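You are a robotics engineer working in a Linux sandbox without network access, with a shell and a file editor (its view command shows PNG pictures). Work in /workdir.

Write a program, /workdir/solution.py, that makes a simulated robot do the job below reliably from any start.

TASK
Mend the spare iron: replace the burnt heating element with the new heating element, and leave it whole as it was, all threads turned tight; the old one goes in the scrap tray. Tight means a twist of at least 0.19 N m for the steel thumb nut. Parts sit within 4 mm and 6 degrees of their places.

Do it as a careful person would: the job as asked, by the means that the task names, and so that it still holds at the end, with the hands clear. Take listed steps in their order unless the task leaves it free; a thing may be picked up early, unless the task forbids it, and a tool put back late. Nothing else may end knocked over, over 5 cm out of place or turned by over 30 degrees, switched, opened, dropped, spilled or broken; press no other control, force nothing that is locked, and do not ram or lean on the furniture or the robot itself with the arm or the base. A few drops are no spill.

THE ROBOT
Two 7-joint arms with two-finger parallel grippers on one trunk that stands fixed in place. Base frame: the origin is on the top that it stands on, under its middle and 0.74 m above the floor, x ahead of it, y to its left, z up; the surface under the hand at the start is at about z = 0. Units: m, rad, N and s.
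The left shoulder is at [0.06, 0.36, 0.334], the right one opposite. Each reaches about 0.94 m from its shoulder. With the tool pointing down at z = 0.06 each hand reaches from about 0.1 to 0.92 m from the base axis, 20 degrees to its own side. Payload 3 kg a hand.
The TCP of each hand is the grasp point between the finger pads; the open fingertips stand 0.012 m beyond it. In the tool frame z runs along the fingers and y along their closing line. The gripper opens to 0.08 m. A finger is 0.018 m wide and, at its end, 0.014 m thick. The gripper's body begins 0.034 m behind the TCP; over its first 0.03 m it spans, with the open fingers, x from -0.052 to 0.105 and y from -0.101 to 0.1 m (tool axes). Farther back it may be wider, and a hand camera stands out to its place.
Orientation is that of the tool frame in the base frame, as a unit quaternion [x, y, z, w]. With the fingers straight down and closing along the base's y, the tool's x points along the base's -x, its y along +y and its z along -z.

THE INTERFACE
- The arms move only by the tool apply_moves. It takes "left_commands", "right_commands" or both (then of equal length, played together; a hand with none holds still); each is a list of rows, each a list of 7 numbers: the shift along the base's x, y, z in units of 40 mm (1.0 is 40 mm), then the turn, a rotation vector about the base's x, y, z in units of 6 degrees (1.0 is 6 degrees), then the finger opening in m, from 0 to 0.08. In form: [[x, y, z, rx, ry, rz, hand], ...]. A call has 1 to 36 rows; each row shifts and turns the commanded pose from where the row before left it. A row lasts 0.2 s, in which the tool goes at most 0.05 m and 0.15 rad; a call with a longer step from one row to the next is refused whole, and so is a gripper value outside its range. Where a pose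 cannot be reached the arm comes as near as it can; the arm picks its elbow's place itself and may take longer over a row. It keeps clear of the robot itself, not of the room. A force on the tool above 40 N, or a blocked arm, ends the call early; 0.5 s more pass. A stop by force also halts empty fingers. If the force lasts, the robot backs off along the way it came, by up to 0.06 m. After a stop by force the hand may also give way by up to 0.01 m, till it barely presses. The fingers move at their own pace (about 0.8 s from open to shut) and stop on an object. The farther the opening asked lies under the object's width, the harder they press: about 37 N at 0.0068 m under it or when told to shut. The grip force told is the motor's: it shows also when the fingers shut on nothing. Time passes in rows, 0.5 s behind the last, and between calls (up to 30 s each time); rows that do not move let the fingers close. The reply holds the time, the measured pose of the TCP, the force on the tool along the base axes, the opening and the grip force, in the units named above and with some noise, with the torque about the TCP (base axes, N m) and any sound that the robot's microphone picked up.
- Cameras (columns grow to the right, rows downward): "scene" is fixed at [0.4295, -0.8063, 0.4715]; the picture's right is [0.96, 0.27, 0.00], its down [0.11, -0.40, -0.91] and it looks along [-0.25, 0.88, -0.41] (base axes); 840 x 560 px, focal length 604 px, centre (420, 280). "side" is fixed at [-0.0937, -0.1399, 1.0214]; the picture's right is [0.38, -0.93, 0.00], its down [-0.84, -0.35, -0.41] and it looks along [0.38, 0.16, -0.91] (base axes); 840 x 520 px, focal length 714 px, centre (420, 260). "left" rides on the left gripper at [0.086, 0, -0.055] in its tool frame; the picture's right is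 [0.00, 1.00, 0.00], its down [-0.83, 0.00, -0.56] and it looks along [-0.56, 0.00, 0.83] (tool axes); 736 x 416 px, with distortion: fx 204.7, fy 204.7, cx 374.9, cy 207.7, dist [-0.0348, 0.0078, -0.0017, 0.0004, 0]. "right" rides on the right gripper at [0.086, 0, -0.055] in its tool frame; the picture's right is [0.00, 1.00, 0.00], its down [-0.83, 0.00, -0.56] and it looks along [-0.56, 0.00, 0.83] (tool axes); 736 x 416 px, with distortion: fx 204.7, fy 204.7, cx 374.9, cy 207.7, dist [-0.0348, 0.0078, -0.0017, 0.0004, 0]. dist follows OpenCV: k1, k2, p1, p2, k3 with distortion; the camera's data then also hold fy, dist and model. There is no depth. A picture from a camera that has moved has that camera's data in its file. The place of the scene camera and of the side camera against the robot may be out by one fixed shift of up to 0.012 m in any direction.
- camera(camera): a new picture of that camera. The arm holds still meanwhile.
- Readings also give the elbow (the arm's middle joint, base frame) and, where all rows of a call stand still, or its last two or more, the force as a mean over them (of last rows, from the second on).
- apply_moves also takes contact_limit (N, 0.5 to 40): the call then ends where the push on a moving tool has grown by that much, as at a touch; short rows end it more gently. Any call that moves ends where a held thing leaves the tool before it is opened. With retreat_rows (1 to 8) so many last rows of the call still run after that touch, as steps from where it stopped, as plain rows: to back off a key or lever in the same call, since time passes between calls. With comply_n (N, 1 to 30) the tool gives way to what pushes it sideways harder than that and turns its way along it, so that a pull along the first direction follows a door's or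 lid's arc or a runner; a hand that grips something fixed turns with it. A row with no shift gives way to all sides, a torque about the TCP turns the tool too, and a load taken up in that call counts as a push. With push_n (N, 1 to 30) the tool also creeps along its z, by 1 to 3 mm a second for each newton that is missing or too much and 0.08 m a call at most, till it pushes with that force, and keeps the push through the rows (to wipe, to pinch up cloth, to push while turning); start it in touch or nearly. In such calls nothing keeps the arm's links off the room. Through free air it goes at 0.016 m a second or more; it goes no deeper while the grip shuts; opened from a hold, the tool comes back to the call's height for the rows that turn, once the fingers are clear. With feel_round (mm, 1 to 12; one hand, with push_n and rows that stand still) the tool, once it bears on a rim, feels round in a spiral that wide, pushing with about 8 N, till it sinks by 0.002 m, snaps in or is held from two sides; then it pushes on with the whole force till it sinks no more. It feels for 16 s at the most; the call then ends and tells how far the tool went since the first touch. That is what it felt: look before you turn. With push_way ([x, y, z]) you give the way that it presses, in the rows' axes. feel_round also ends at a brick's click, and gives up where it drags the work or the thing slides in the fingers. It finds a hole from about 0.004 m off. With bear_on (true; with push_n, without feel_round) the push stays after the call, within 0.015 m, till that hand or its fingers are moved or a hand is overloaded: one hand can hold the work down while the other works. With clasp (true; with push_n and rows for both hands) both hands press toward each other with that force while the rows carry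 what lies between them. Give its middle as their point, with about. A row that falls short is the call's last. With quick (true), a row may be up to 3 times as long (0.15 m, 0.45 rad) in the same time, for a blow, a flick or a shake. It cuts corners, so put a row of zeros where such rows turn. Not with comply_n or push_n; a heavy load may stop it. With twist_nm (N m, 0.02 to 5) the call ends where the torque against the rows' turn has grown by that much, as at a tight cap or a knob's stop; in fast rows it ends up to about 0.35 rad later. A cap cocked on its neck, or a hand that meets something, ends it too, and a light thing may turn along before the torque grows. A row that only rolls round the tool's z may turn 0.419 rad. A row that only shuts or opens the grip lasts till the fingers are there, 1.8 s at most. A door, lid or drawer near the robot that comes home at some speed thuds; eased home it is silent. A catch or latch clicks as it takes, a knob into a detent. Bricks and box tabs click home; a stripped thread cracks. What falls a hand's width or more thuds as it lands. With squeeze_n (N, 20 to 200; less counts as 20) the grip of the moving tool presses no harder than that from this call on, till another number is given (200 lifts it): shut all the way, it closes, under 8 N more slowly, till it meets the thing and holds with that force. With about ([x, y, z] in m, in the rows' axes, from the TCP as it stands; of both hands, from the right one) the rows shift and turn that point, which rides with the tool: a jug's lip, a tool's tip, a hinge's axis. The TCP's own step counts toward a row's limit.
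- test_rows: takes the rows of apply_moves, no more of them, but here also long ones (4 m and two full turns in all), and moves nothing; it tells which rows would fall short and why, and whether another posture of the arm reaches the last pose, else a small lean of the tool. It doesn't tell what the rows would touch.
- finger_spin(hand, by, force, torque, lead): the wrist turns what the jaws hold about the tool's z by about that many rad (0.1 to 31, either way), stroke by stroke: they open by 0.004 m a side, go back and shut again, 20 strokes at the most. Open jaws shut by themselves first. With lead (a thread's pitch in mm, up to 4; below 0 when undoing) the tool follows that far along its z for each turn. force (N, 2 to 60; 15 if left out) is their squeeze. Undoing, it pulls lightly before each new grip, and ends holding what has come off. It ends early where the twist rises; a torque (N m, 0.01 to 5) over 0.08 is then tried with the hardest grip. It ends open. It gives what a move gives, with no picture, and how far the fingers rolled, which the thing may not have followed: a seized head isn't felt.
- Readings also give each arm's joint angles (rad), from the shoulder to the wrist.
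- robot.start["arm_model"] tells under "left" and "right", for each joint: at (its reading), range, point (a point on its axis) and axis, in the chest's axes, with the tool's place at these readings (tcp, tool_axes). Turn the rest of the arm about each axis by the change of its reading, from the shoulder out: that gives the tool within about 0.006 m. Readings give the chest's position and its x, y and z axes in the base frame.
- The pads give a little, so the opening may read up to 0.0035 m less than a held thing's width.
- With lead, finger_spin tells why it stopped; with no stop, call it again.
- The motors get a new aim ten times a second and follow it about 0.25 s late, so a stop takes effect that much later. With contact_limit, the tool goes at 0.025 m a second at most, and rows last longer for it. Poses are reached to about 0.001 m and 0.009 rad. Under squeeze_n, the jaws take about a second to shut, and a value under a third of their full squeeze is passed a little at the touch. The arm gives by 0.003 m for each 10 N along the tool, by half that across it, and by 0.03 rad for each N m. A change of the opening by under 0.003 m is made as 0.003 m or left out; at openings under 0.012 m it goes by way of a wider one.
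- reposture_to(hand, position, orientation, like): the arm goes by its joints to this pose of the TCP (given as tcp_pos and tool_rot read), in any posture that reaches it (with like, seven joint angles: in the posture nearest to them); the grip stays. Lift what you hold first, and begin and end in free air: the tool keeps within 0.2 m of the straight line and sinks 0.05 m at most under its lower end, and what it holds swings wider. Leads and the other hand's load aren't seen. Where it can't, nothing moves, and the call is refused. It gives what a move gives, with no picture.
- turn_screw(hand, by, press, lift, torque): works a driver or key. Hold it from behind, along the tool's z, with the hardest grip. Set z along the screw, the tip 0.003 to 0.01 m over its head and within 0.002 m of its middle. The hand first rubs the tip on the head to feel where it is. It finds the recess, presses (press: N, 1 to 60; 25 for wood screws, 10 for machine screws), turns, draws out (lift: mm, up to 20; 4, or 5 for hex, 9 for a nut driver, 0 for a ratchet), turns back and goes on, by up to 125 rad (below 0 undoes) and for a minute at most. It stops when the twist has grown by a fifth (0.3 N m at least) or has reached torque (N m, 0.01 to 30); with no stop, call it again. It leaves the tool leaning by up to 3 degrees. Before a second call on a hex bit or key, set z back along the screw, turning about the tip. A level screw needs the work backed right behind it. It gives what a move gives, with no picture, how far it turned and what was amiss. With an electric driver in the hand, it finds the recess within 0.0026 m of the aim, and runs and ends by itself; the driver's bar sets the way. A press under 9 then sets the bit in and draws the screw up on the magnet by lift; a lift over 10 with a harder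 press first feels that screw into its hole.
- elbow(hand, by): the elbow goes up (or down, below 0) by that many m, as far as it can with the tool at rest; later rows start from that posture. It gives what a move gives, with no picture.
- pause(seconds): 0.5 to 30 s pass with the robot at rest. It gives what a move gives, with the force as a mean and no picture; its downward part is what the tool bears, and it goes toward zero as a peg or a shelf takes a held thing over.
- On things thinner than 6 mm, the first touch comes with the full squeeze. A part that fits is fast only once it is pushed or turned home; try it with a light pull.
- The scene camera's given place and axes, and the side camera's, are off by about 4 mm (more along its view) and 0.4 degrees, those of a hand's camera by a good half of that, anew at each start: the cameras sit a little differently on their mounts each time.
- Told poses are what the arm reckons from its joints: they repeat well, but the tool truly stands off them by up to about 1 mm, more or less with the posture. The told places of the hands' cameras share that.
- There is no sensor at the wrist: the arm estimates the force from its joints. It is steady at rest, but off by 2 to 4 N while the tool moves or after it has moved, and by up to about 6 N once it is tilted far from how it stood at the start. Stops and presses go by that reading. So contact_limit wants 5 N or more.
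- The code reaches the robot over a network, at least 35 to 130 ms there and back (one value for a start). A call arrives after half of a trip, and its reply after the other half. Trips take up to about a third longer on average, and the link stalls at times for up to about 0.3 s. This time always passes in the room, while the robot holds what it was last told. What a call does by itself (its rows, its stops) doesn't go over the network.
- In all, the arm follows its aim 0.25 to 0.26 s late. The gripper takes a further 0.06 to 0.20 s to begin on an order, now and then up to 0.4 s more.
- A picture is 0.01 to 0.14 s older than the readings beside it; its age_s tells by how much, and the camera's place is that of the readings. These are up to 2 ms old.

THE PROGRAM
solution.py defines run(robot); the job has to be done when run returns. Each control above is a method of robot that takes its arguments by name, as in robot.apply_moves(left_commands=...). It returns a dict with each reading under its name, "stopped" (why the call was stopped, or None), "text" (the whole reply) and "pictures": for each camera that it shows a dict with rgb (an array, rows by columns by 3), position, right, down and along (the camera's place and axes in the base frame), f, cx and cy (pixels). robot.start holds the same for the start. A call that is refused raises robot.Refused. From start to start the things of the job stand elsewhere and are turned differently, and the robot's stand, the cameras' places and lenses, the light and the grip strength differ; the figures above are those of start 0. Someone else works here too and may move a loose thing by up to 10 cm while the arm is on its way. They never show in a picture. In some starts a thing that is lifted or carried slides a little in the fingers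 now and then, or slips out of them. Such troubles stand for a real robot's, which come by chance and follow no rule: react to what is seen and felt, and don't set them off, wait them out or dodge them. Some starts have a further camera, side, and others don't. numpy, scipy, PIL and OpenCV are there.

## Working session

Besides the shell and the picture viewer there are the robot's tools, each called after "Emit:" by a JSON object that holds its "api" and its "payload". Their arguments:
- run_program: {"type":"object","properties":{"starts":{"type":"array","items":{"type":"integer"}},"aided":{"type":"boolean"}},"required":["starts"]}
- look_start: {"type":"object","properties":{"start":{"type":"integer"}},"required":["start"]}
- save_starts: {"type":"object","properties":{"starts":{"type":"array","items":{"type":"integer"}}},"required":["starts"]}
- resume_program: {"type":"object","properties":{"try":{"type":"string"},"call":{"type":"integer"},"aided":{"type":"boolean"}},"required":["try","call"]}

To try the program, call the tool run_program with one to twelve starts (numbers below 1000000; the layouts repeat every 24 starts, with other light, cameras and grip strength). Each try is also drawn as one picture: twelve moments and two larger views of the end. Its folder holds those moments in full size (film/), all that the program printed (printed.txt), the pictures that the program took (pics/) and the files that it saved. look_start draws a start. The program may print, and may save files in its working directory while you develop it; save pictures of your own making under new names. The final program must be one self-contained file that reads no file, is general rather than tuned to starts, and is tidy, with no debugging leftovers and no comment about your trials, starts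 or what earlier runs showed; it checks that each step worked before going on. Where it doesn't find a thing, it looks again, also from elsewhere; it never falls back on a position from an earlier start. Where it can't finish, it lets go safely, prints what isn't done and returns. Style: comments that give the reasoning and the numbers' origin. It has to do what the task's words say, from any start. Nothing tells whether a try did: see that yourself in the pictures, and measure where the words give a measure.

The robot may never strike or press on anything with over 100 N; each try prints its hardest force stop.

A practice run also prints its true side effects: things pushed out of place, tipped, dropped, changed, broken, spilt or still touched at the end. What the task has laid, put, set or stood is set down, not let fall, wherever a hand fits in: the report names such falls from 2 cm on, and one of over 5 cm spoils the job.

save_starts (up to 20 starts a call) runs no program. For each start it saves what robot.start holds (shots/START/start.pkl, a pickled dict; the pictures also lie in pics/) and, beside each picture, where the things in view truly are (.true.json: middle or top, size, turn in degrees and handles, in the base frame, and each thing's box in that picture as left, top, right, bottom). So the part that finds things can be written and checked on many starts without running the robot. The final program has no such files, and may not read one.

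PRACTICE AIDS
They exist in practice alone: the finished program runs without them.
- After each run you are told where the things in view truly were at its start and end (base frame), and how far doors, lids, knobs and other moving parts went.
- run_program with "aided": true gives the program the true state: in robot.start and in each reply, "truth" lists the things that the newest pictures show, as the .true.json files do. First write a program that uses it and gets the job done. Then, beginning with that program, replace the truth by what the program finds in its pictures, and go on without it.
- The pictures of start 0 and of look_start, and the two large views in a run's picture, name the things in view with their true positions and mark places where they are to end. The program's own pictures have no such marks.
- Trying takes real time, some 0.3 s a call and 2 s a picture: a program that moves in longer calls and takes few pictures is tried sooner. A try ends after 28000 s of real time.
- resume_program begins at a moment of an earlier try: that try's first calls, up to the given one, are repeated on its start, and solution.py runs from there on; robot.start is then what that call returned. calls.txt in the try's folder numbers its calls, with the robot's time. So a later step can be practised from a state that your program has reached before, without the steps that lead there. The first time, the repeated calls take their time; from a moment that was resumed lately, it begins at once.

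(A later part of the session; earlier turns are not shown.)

```bash
cd /workdir && ls src dev && wc -l src/* && cat src/a_base.py src/b_shape.py
```

```text
dev:
P.json
P2.json
a.jpg
a.png
b.jpg
build.sh
bundle.py
c.jpg
d.jpg
dry.py
e1.py
e10.py
e11.py
e12.py
e13.py
e2.py
e3.py
e4.py
e5.py
e6.py
e7.py
e8.py
e9.py
geo.py
kin.py
lib.py
m0.npy
m1.npy
m_scene0.jpg
m_scene1.jpg
m_side0.jpg
m_side1.jpg
map.py
mk.sh
mont.py
ortho.py
rep.py
shelf.py
sum.py
swv.py
t1.py
t10.py
t11.py
t12.py
t13.py
t2.py
t3.py
t4.py
t5.py
t6.py
t7.py
t8.py
t9.py
v.py
wrap.py
xlib.py

src:
a_base.py
b_shape.py
c_parts.py
d_see.py
e_arm.py
f_bench.py
g_job.py
   78 src/a_base.py
  110 src/b_shape.py
   99 src/c_parts.py
  215 src/d_see.py
  233 src/e_arm.py
  145 src/f_bench.py
  387 src/g_job.py
 1267 total
import copy
import functools
import itertools

import cv2
import numpy as np
from scipy.spatial import ConvexHull
from scipy.spatial.transform import Rotation

UP = np.array([0.0, 0.0, 1.0])


class Trouble(Exception):
    """A step did not work; the text says what was seen or felt."""


# ---------------------------------------------------------------------------
# Poses are 4 x 4 matrices. Lengths are in metres; angles that are written
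# out are in degrees.
# ---------------------------------------------------------------------------

def pose_of(place=(0, 0, 0), rotvec=(0, 0, 0)):
    pose = np.eye(4)
    pose[:3, :3] = cv2.Rodrigues(np.asarray(rotvec, float))[0]
    pose[:3, 3] = place
    return pose


def shift(x=0.0, y=0.0, z=0.0):
    return pose_of((x, y, z))


def turn(x=0.0, y=0.0, z=0.0):
    return pose_of(rotvec=np.radians([x, y, z]))


def inverse(pose):
    return np.linalg.inv(pose)


def carry(pose, points):
    return np.asarray(points, float) @ pose[:3, :3].T + pose[:3, 3]


def rotvec_of(matrix):
    return Rotation.from_matrix(matrix[:3, :3]).as_rotvec()


def yaw_of(pose):
    return np.degrees(np.arctan2(pose[1, 0], pose[0, 0]))


def tilt_of(pose):
    return np.degrees(np.arccos(np.clip(pose[2, 2], -1, 1)))


def nudged(pose, step, about):
    """The pose shifted by step[:3] and turned by step[3:] about a point."""
    return pose_of(about + step[:3], step[3:]) @ pose_of(-about) @ pose


def pose_gap(start, end):
    """The shift and the turn, in the base's axes, from one pose to another."""
    return np.r_[end[:3, 3] - start[:3, 3], rotvec_of(end[:3, :3] @ start[:3, :3].T)]


def at_height(pose, z):
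    return shift(z=z - pose[2, 3]) @ pose


def unit(vectors):
    return vectors / np.maximum(np.linalg.norm(vectors, axis=-1, keepdims=True), 1e-12)


def dot(a, b):
    return np.sum(a * b, axis=-1)


# ---------------------------------------------------------------------------
# Shapes. A thing is a few convex lumps and flat marks. The same lumps give
# the edges to look for, tell what hides what, and keep the hand clear.
# ---------------------------------------------------------------------------

# What an edge looks like when it is crossed from the inside out.
ANY, DARK, BRIGHT, RED, BRASS, UNSEEN = range(6)


def box(xs, ys, zs):
    return np.array([(x, y, z) for x in xs for y in ys for z in zs], float)


def ring(x, y, z, rx, ry=None, power=2.0, count=24):
    """A level circle or ellipse; a power over 2 makes it squarer."""
    angle = np.arange(count) * 2 * np.pi / count
    c, s = (np.sign(v) * np.abs(v) ** (2 / power) for v in (np.cos(angle), np.sin(angle)))
    return np.column_stack([x + rx * c, y + (ry or rx) * s, np.full(count, z)])


def drum(x, y, zs, radius):
    return np.vstack([ring(x, y, z, radius) for z in zs])


def rod(start, end, radius):
    """A round bar between two points of the same height."""
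    side = np.cross(UP, unit(np.subtract(end, start)))
    angle = np.arange(12)[:, None] * np.pi / 6
    section = radius * (np.cos(angle) * side + np.sin(angle) * UP)
    return np.vstack([section + start, section + end])


class Shape:
    """lumps: (points, look of the outline, look of the sharp edges).
    marks: (closed curve, the way its face points, look)."""

    def __init__(self, lumps, marks=(), spacing=0.003):
        self.planes, self.corners, edges = [], [], []
        for points, outline, crease in lumps:
            hull = ConvexHull(points)
            self.planes.append(np.unique(hull.equations.round(7), axis=0))
            self.corners.append(points[hull.vertices])
            for face, others in enumerate(hull.neighbors):
                for k, other in enumerate(others):
                    n1, n2 = hull.equations[[face, other], :3]
                    if face < other and n1 @ n2 < 0.99999:
                        a, b = points[np.delete(hull.simplices[face], k)]
                        edges.append((a, b, n1, n2, n1 + n2, outline,
                                      crease if n1 @ n2 < 0.6 else UNSEEN))
        for curve, face, look in marks:
            for a, b in zip(curve, np.roll(curve, -1, axis=0)):
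                edges.append((a, b, face, face, (a + b) / 2 - curve.mean(axis=0), look, look))
        a, b, n1, n2, out, outline, crease = map(np.array, zip(*edges))
        length = np.linalg.norm(b - a, axis=1)
        count = np.ceil(length / spacing).astype(int)
        edge = np.repeat(np.arange(len(a)), count)
        share = np.concatenate([(np.arange(n) + 0.5) / n for n in count])
        self.points = a[edge] + share[:, None] * (b - a)[edge]
        self.along, self.length = unit(b - a)[edge], (length / count)[edge]
        self.n1, self.n2, self.out = n1[edge], n2[edge], out[edge]
        # Where two lumps join there is no edge to see.
        inward = 0.0005 * (self.n1 - self.n2)
        joint = np.minimum(self.distance(self.points + inward), self.distance(self.points - inward)) < -1e-5
        self.outline, self.crease = (np.where(joint, UNSEEN, look[edge]) for look in (outline, crease))
        self.vertices = np.vstack(self.corners)
        self.middle = (self.vertices.min(axis=0) + self.vertices.max(axis=0)) / 2
        self.radius = np.linalg.norm(self.vertices - self.middle, axis=1).max()
        # For clearance: the corners and edges, thinned to a point a centimetre.
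        probes = np.vstack([self.vertices, self.points])
        self.probes = probes[np.unique(np.round(probes / 0.01), axis=0, return_index=True)[1]]

    def distance(self, points):
        """A lower bound of each point's distance from the shape."""
        return np.min([(points @ p[:, :3].T + p[:, 3]).max(axis=-1) for p in self.planes], axis=0)

    def hides(self, eye, points):
        """Whether the line of sight to each point runs through a lump."""
        hidden = np.zeros(len(points), bool)
        for p in self.planes:
            # Lumps are shrunk by 0.3 mm, so that none hides its own edges.
            gap = p[:, :3] @ eye + p[:, 3] + 0.0003
            rate = (points - eye) @ p[:, :3].T + 1e-12
            cross = -gap / rate
            enter = np.where(rate < 0, cross, 0).max(axis=1).clip(0)
            leave = np.where(rate > 0, cross, 1).min(axis=1).clip(None, 1)
            hidden |= enter < leave
        return hidden


class Thing:
    """A shape at a pose. slack: how far the pose may be off along and about
    x, y and z. After a fit, seen is the length in pixels of its edges that
    were in view, and match the share of them that the pictures bear out."""

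    def __init__(self, shape, pose, slack=None, pivot=None):
        self.shape, self.pose, self.slack, self.pivot = shape, pose, slack, pivot
        self.seen = self.match = 0.0

    @property
    def middle(self):
        return carry(self.pose, self.shape.middle)

    def distance(self, points):
        return self.shape.distance(carry(inverse(self.pose), points))

    def hides(self, eye, points):
        back = inverse(self.pose)
        return self.shape.hides(carry(back, eye), carry(back, points))
```

```bash
cd /workdir && cat src/c_parts.py src/d_see.py
```

```text
# ---------------------------------------------------------------------------
# The things of the job, with their measured sizes. The iron's parts are drawn
# where they sit in the whole iron: the origin is on the bench under the
# middle of its mat, and the nose points along -y.
# ---------------------------------------------------------------------------

STUDS = (0.058, -0.0396)     # y of the rear and of the front stud
STUD_TOP = 0.141


def outline(ys, halves, z):
    """The iron's plan at height z, from half widths along y, given in mm."""
    return np.array([(side * half, y, z) for y, half in zip(ys, halves) for side in (-1, 1)]) / 1000


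def sole_shape():
    plate = ((-111, -100, -80, -60, -40, -20, 0, 25, 50, 80, 110.6),
             (0.5, 12.3, 28.8, 41, 49.5, 55.4, 58.8, 59.7, 59.4, 55.1, 47.1))
    rib = ((-58, -38, 0, 77), (3, 17, 25, 25))
    lumps = [(np.vstack([outline(*plate, 16.5), outline(*plate, 17.8)]), BRIGHT, UNSEEN),
             (np.vstack([outline(*rib, 18), outline(*rib, 27)]), UNSEEN, UNSEEN)]
    return Shape(lumps + [(drum(0, y, (0.027, STUD_TOP), 0.0029), ANY, UNSEEN) for y in STUDS])


def element_shape():
    """A tube bent round the sole's rib, with a terminal block across its ends."""
    bends = [(0.032, 0.082), (0.032, 0.0), (0.0234, -0.04), (0.008, -0.064)]
    bends += [(-x, y) for x, y in bends[::-1]]
    tube = [rod((*a, 0.0228), (*b, 0.0228), 0.0045) for a, b in zip(bends, bends[1:])]
    block = box((-0.0342, 0.0342), (0.0803, 0.0948), (0.018, 0.042))
    terminals = [(ring(x, 0.0876, 0.042, 0.003, count=12), UP, ANY) for x in (-0.022, 0.022)]
    return Shape([(block, ANY, ANY)] + [(piece, ANY, UNSEEN) for piece in tube], terminals)


def cover_shape():
    """A shell with a bevelled top, two holes and a black knob with a white ring."""
    ys = np.array([-102, -85, -60, -40, -20, 0, 25, 50, 80, 110.4])
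    halves = np.array([0.5, 17.3, 34.3, 43.5, 49.9, 54.2, 55.8, 55.3, 50.8, 43.3])
    shell = np.vstack([outline(ys, halves, 18), outline(0.975 * ys - 0.6, 0.978 * halves, 49.6),
                       outline(0.947 * ys + 1.4, 0.929 * halves, 52)])
    foot = ring(0, 0.009, 0.0521, 0.016)
    knob = np.vstack([foot, ring(0, 0.009, 0.0706, 0.0147)])
    marks = [(ring(0, y, 0.052, 0.004, count=12), UP, ANY) for y in STUDS]
    marks += [(foot, UP, DARK), (ring(0, 0.009, 0.0706, 0.0104), UP, BRIGHT),
              (ring(0, 0.009, 0.0706, 0.0091), UP, DARK)]
    return Shape([(shell, ANY, UNSEEN), (knob, DARK, UNSEEN)], marks)


def handle_shape():
    """Two bored posts with flared feet, an oval bar between them, a red lamp."""
    lumps = []
    for y, foot in zip(STUDS, (0.0289, 0.0189)):
        sections = [ring(0, y, *size, power=3.2) for size in (
            (0.052, foot, 0.0186), (0.085, 0.0157, 0.0147), (0.112, 0.0161, 0.0159), (0.126, 0.0146, 0.0146))]
        lumps += [np.vstack(sections[:2]), np.vstack(sections[1:])]
    bar = [ring(0, 0.1104, y, 0.0157 * k, 0.0114 * k, power=2.4)[:, [0, 2, 1]]
           for y, k in ((-0.032, 0.87), (-0.01, 0.97), (0.009, 1), (0.028, 0.97), (0.05, 0.87))]
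    lamp = box((-0.0192, -0.014), (-0.047, -0.0307), (0.1045, 0.1176))
    bores = [(ring(0, y, 0.126, 0.0042, count=12), UP, DARK) for y in STUDS]
    return Shape([(lump, DARK, UNSEEN) for lump in lumps + [np.vstack(bar)]] + [(lamp, RED, UNSEEN)], bores)


def nut_shape():
    """A fluted head on a collar, drawn about its own axis at the height of its seat."""
    head = np.vstack([ring(0, 0, 0.1318, 0.0128), ring(0, 0, 0.143, 0.0118)])
    bore = [(ring(0, 0, z, 0.0032, count=12), face, DARK) for z, face in ((0.143, UP), (0.126, -UP))]
    return Shape([(head, ANY, ANY), (drum(0, 0, (0.126, 0.133), 0.0092), ANY, ANY)], bore, spacing=0.0015)


SOLE, ELEMENT, COVER, HANDLE, NUT = sole_shape(), element_shape(), cover_shape(), handle_shape(), nut_shape()
# The mat's edges are rounded, so it looks a little less than 155 x 260 x 8 mm.
MAT = Shape([(box((-0.0771, 0.0771), (-0.1294, 0.1294), (0.0017, 0.0068)), DARK, UNSEEN)])
TRAY = Shape([(np.vstack([box((-0.063, 0.063), (-0.107, 0.107), (0.0,)),
                          box((-0.065, 0.065), (-0.11, 0.11), (0.029,))]), RED, UNSEEN)], spacing=0.006)
# An A3 sheet that leans back at 59 degrees, and the prop behind it.
LEAFLET = Shape([(np.array([(x, y, z) for y in (-0.21, 0.21) for x, z in corners]), look, UNSEEN)
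                 for corners, look in ((((-0.0965, 0.005), (0.061, 0.262), (0.063, 0.261)), BRIGHT),
                                       (((-0.09, 0.0), (0.061, 0.25), (0.0965, 0.0)), UNSEEN))], spacing=0.008)


def gripper(opening):
    """The lumps of the hand in its tool frame; the last five show in its camera."""
    lumps = [box((-0.052, -0.026), (-0.018, 0.018), (-0.08, -0.044)),     # plug box
             box((0.026, 0.105), (-0.014, 0.014), (-0.09, -0.043)),       # camera
             drum(0, 0, (-0.26, -0.105), 0.05),                           # wrist
             box((-0.026, 0.026), (-0.101, 0.101), (-0.105, -0.034))]     # body
    for side in (-1, 1):
        pad = opening / 2 + np.array([0.0, 0.004, 0.014, 0.016, 0.036])
        lumps.append(box((-0.009, 0.009), side * pad[[0, 2]], (-0.004, 0.014)))
        lumps.append(np.vstack([box((-0.009, 0.009), side * pad[[1, 3]], (-0.002,)),
                                box((-0.014, 0.014), side * pad[[2, 4]], (-0.034,))]))
    return lumps


def solid(*lumps):
    """A shape that is only kept clear of, not looked for."""
    return Shape([(lump, UNSEEN, UNSEEN) for lump in lumps], spacing=0.01)


# ---------------------------------------------------------------------------
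# Seeing. A thing is found by laying its edges over the pictures: a coarse
# search over place and yaw, then a least-squares fit to the nearest edges.
# ---------------------------------------------------------------------------

# Slack of a thing that lies flat on something of known height.
FLAT = np.r_[0.05, 0.05, 0.0002, np.radians([0.1, 0.1, 20])]
# The stated error of a hand camera on its mount, with some room to spare.
MOUNT = np.r_[0.003, 0.003, 0.004, np.radians([0.5, 0.5, 0.5])]
# The colour whose fall marks each look, as weights of red, green, blue.
HUES = np.array([[0, 0, 0], [-1, -1, -1], [1, 1, 1], [3, -3, 0], [1.5, 1.5, -3]]) / 3
# Contrast is taken as a share of the brightness, so that it is the same in
# shade; BLACK is added to that, or the grain of dark things would count.
BLACK = 25
FAINT = 0.02      # contrast per pixel that just stands clear of the grain


class View:
    """A hand camera's picture. mount is that camera's error on its mount,
    shared by all its views; hand is the gripper, which hides part of it."""

    def __init__(self, picture, mount, hand):
        self.told = np.eye(4)
        self.told[:3] = np.column_stack([picture[k] for k in ("right", "down", "along", "position")])
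        self.mount, self.hand = mount, hand
        self.focal = np.array([picture["f"], picture.get("fy", picture["f"])])
        self.centre = np.array([picture["cx"], picture["cy"]])
        self.lens = picture.get("dist", np.zeros(5))
        self.colour = cv2.GaussianBlur(picture["rgb"].astype(np.float32), (0, 0), 0.6)
        self.size = np.array(self.colour.shape[1::-1])
        self.fields = {}

    @property
    def pose(self):
        return self.told @ pose_of(self.mount[:3], self.mount[3:])

    def from_tool(self):
        """The same view in the tool frame, for what the hand holds."""
        view = copy.copy(self)
        view.told, view.hand = inverse(self.hand.pose) @ self.told, Thing(self.hand.shape, np.eye(4))
        return view

    def project(self, points):
        """Pixels of points; what is out of view comes out negative."""
        x, y, z = np.moveaxis(carry(inverse(self.pose), points), -1, 0)
        x, y = x / np.maximum(z, 0.005), y / np.maximum(z, 0.005)
        k1, k2, p1, p2, k3 = self.lens
        r2 = x * x + y * y
        grow = 1 + r2 * (k1 + r2 * (k2 + r2 * k3))
        bent = np.stack([x * grow + 2 * p1 * x * y + p2 * (r2 + 2 * x * x),
                         y * grow + 2 * p2 * x * y + p1 * (r2 + 2 * y * y)], axis=-1)
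        pixels = bent * self.focal + self.centre
        inside = (z > 0.005) & (r2 < 6) & np.all((pixels > 3) & (pixels < self.size - 4), axis=-1)
        return np.where(inside[..., None], pixels, -1e3)

    def looks(self, thing):
        """What each point of a thing's edges looks like from here."""
        shape = thing.shape
        sight = carry(inverse(thing.pose), self.pose[:3, 3]) - shape.points
        front1, front2 = dot(sight, shape.n1) > 0, dot(sight, shape.n2) > 0
        return np.where(front1 != front2, shape.outline, np.where(front1, shape.crease, UNSEEN))

    def edges(self, thing, others=()):
        """The points of a thing's edges that can be seen: place, pixel,
        outward way in the picture, look, and length in pixels."""
        shape, eye, look = thing.shape, self.pose[:3, 3], self.looks(thing)
        pick = np.flatnonzero(look != UNSEEN)
        pick = pick[self.project(carry(thing.pose, shape.points[pick]))[:, 0] > 0]
        for cover in (self.hand, thing, *others):
            pick = pick[~cover.hides(eye, carry(thing.pose, shape.points[pick]))]
        points = carry(thing.pose, shape.points[pick])
        pixels = self.project(points)
        along, out = (self.project(points + 1e-5 * way[pick] @ thing.pose[:3, :3].T) - pixels
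                      for way in (shape.along, unit(shape.out)))
        normal = unit(along[:, ::-1] * [1, -1])
        normal *= np.where(dot(normal, out) < 0, -1, 1)[:, None]
        length = np.linalg.norm(along, axis=1) * 1e5 * shape.length[pick]
        return points, pixels, normal, look[pick], np.minimum(length, 4)

    def nearest_edges(self, pixels, normal, look, reach):
        """How far out the best edge within reach lies, and its strength."""
        steps = np.arange(-2 * reach - 2, 2 * reach + 3) / 2
        profile = 0
        for aside in (-1, 0, 1):
            grid = (pixels + aside * normal[:, ::-1] * [1, -1])[:, None] + steps[:, None] * normal[:, None]
            profile += cv2.remap(self.colour, grid.astype(np.float32), None, cv2.INTER_CUBIC,
                                 borderMode=cv2.BORDER_REPLICATE) / 3
        fall = profile[:, :-2] - profile[:, 2:]
        strength = np.where((look == ANY)[:, None], np.sqrt(np.mean(fall ** 2, axis=2)),
                            dot(fall, HUES[look][:, None]))
        before, here, after = strength[:, :-2], strength[:, 1:-1], strength[:, 2:]
        peak = np.where((here >= before) & (here > after), here, 0).clip(0)
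        peak /= profile[:, 2:-2].mean(axis=2) + BLACK
        # Of two edges, the nearer wins unless it is much the weaker.
        best = np.argmax(np.sqrt(peak) * np.exp(-0.7 * (steps[2:-2] / reach) ** 2), axis=1)
        a, b, c, peak = (v[np.arange(len(best)), best] for v in (before, here, after, peak))
        between = np.clip(0.5 * (a - c) / np.minimum(a - 2 * b + c, -1e-9), -0.5, 0.5)
        return steps[2:-2][best] + between / 2, peak

    def field(self, blur):
        """Edge directions at twice their angle, so that light-to-dark and
        dark-to-light agree and clutter cancels; blurred for a coarse search."""
        if blur not in self.fields:
            level = np.log(self.colour + BLACK)
            gx, gy = (cv2.Sobel(level, cv2.CV_32F, *d, scale=1 / 8) for d in ((1, 0), (0, 1)))
            field = np.dstack([np.mean(gx * gx - gy * gy, axis=2), np.mean(2 * gx * gy, axis=2)])
            field /= np.mean(gx * gx + gy * gy, axis=2, keepdims=True) + FAINT ** 2
            self.fields[blur] = cv2.GaussianBlur(field, (0, 0), blur)
        return self.fields[blur]

    def agreement(self, thing, offsets, blur):
        """How well a thing's edges lie along those of the picture, for each
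        of many shifts. Seventy points tell enough, and keep it quick."""
        shape = thing.shape
        pick = np.flatnonzero(self.looks(thing) != UNSEEN)
        pick = pick[~thing.hides(self.pose[:3, 3], carry(thing.pose, shape.points[pick]))]
        if not len(pick):
            return np.zeros(len(offsets))
        run = np.cumsum(shape.length[pick])
        pick = pick[np.searchsorted(run, (np.arange(70) + 0.5) / 70 * run[-1])]
        points = carry(thing.pose, shape.points[pick]) + offsets[:, None]
        pixels = self.project(points)
        x, y = np.moveaxis(self.project(points + 1e-4 * shape.along[pick] @ thing.pose[:3, :3].T) - pixels, -1, 0)
        field = cv2.remap(self.field(blur), pixels.astype(np.float32), None, cv2.INTER_NEAREST)
        return np.mean((field[..., 0] * (y * y - x * x) - field[..., 1] * 2 * x * y) / (x * x + y * y + 1e-12), axis=1)


def fit(views, things, others=(), reaches=(6, 4, 3, 2, 2), mount=False):
    """Moves things, within their slack, onto the edges in the views, and
    sets their match. With mount, the camera's error is found as well."""
    slack = np.concatenate([t.slack for t in things] + [MOUNT])
    pivots = [t.middle if t.pivot is None else t.pivot for t in things]
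    moved = np.concatenate([np.zeros(6 * len(things)), views[0].mount])
    free = slice(None) if mount else slice(-6)
    for reach in reaches:
        rows, offsets, weights, owners, lengths = [], [], [], [], []
        for view in views:
            camera = view.pose
            for k, thing in enumerate(things):
                rest = [t for t in (*things, *others) if t is not thing]
                points, pixels, normal, look, length = view.edges(thing, rest)
                if not len(points):
                    continue
                offset, strength = view.nearest_edges(pixels, normal, look, reach)
                # Pixels outward for each metre that a point moves.
                pull = np.column_stack([dot(view.project(points + 1e-5 * way) - pixels, normal)
                                        for way in np.eye(3)]) * 1e5
                pull[np.abs(pull).max(axis=1) > 1e5] = 0
                row = np.zeros((len(points), len(slack)))
                row[:, 6 * k:6 * k + 6] = np.hstack([pull, np.cross(points - pivots[k], pull)])
                row[:, -6:-3] = -pull @ camera[:3, :3]
                row[:, -3:] = -np.cross(points - camera[:3, 3], pull) @ camera[:3, :3]
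                rows.append(row[:, free])
                offsets.append(offset)
                weights.append(strength ** 4 / (strength ** 4 + FAINT ** 4))
                lengths.append(length)
                owners.append(np.full(len(points), k))
        if not rows:
            for thing in things:
                thing.seen = thing.match = 0.0
            return
        rows, offsets, weights, owners, lengths = map(
            np.concatenate, (rows, offsets, weights, owners, lengths))
        miss = offsets
        for scale in (1.0, 0.5, 0.3, 0.25):
            # Edges that disagree with the rest lose their say. Eight pixels
            # of edge count as one measure that is good to a pixel.
            say = weights * lengths / 8 / (1 + (miss / (scale * reach)) ** 2) ** 2
            step = np.linalg.solve((rows.T * say) @ rows + np.diag(slack[free] ** -2.0),
                                   rows.T @ (say * offsets) - (moved / slack ** 2)[free])
            miss = offsets - rows @ step
        moved[free] += step
        if mount:
            views[0].mount[:] = moved[-6:]
        for k, thing in enumerate(things):
            thing.pose = nudged(thing.pose, step[6 * k:6 * k + 6], pivots[k])
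            own = lengths * (owners == k)
            thing.seen = own.sum()
            thing.match = np.sum(own * weights * np.exp(-(miss / 1.2) ** 2)) / (own.sum() + 10)


def spun(thing, most=180):
    """Copies of a thing turned about the upright, so finely that its ends
    move by 9 mm from one to the next; the thing as it is comes first."""
    step = 0.009 / thing.shape.radius
    count = int(np.radians(most) / step)
    return [Thing(thing.shape, nudged(thing.pose, np.r_[0, 0, 0, k * step * UP], thing.middle), thing.slack)
            for k in sorted(range(-count, count + 1), key=abs)]


def search(views, guesses, span, others=(), plane=np.eye(3)[:2], tries=5):
    """The best fit among the guesses (things), each tried at all places
    within span in a plane. The first guess is also fitted as it stands."""
    first = guesses[0]
    step = np.clip(min(span / 8, first.shape.radius / 6), 0.001, 0.007)
    steps = np.arange(-int(span / step), int(span / step) + 1) * step
    grid = np.stack(np.meshgrid(steps, steps), axis=-1).reshape(-1, 2)
    offsets = grid[np.linalg.norm(grid, axis=1) <= span] @ plane
    scores = 0
    for view in views:
        blur = np.clip(0.6 * step * view.focal[0] / np.linalg.norm(first.middle - view.pose[:3, 3]), 1, 5)
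        scores = scores + np.array([view.agreement(guess, offsets, round(2 * blur) / 2) for guess in guesses])
    best = np.unravel_index(np.argsort(-scores, axis=None)[:400], scores.shape)
    found, places = [], []
    for guess, offset in [(first, np.zeros(3))] + [(guesses[g], offsets[o]) for g, o in zip(*best)]:
        thing = Thing(guess.shape, pose_of(offset) @ guess.pose, guess.slack, guess.pivot)
        place = carry(thing.pose, thing.shape.probes)
        if all(np.linalg.norm(place - other, axis=1).max() > 0.12 * thing.shape.radius + 0.002 for other in places):
            fit(views, [thing], others)
            found.append(thing)
            places.append(place)
            if len(found) > tries:
                break
    # A fit that is half out of view matches more easily, so it counts for less.
    return max(found, key=lambda thing: thing.match * thing.seen ** 0.3)
```

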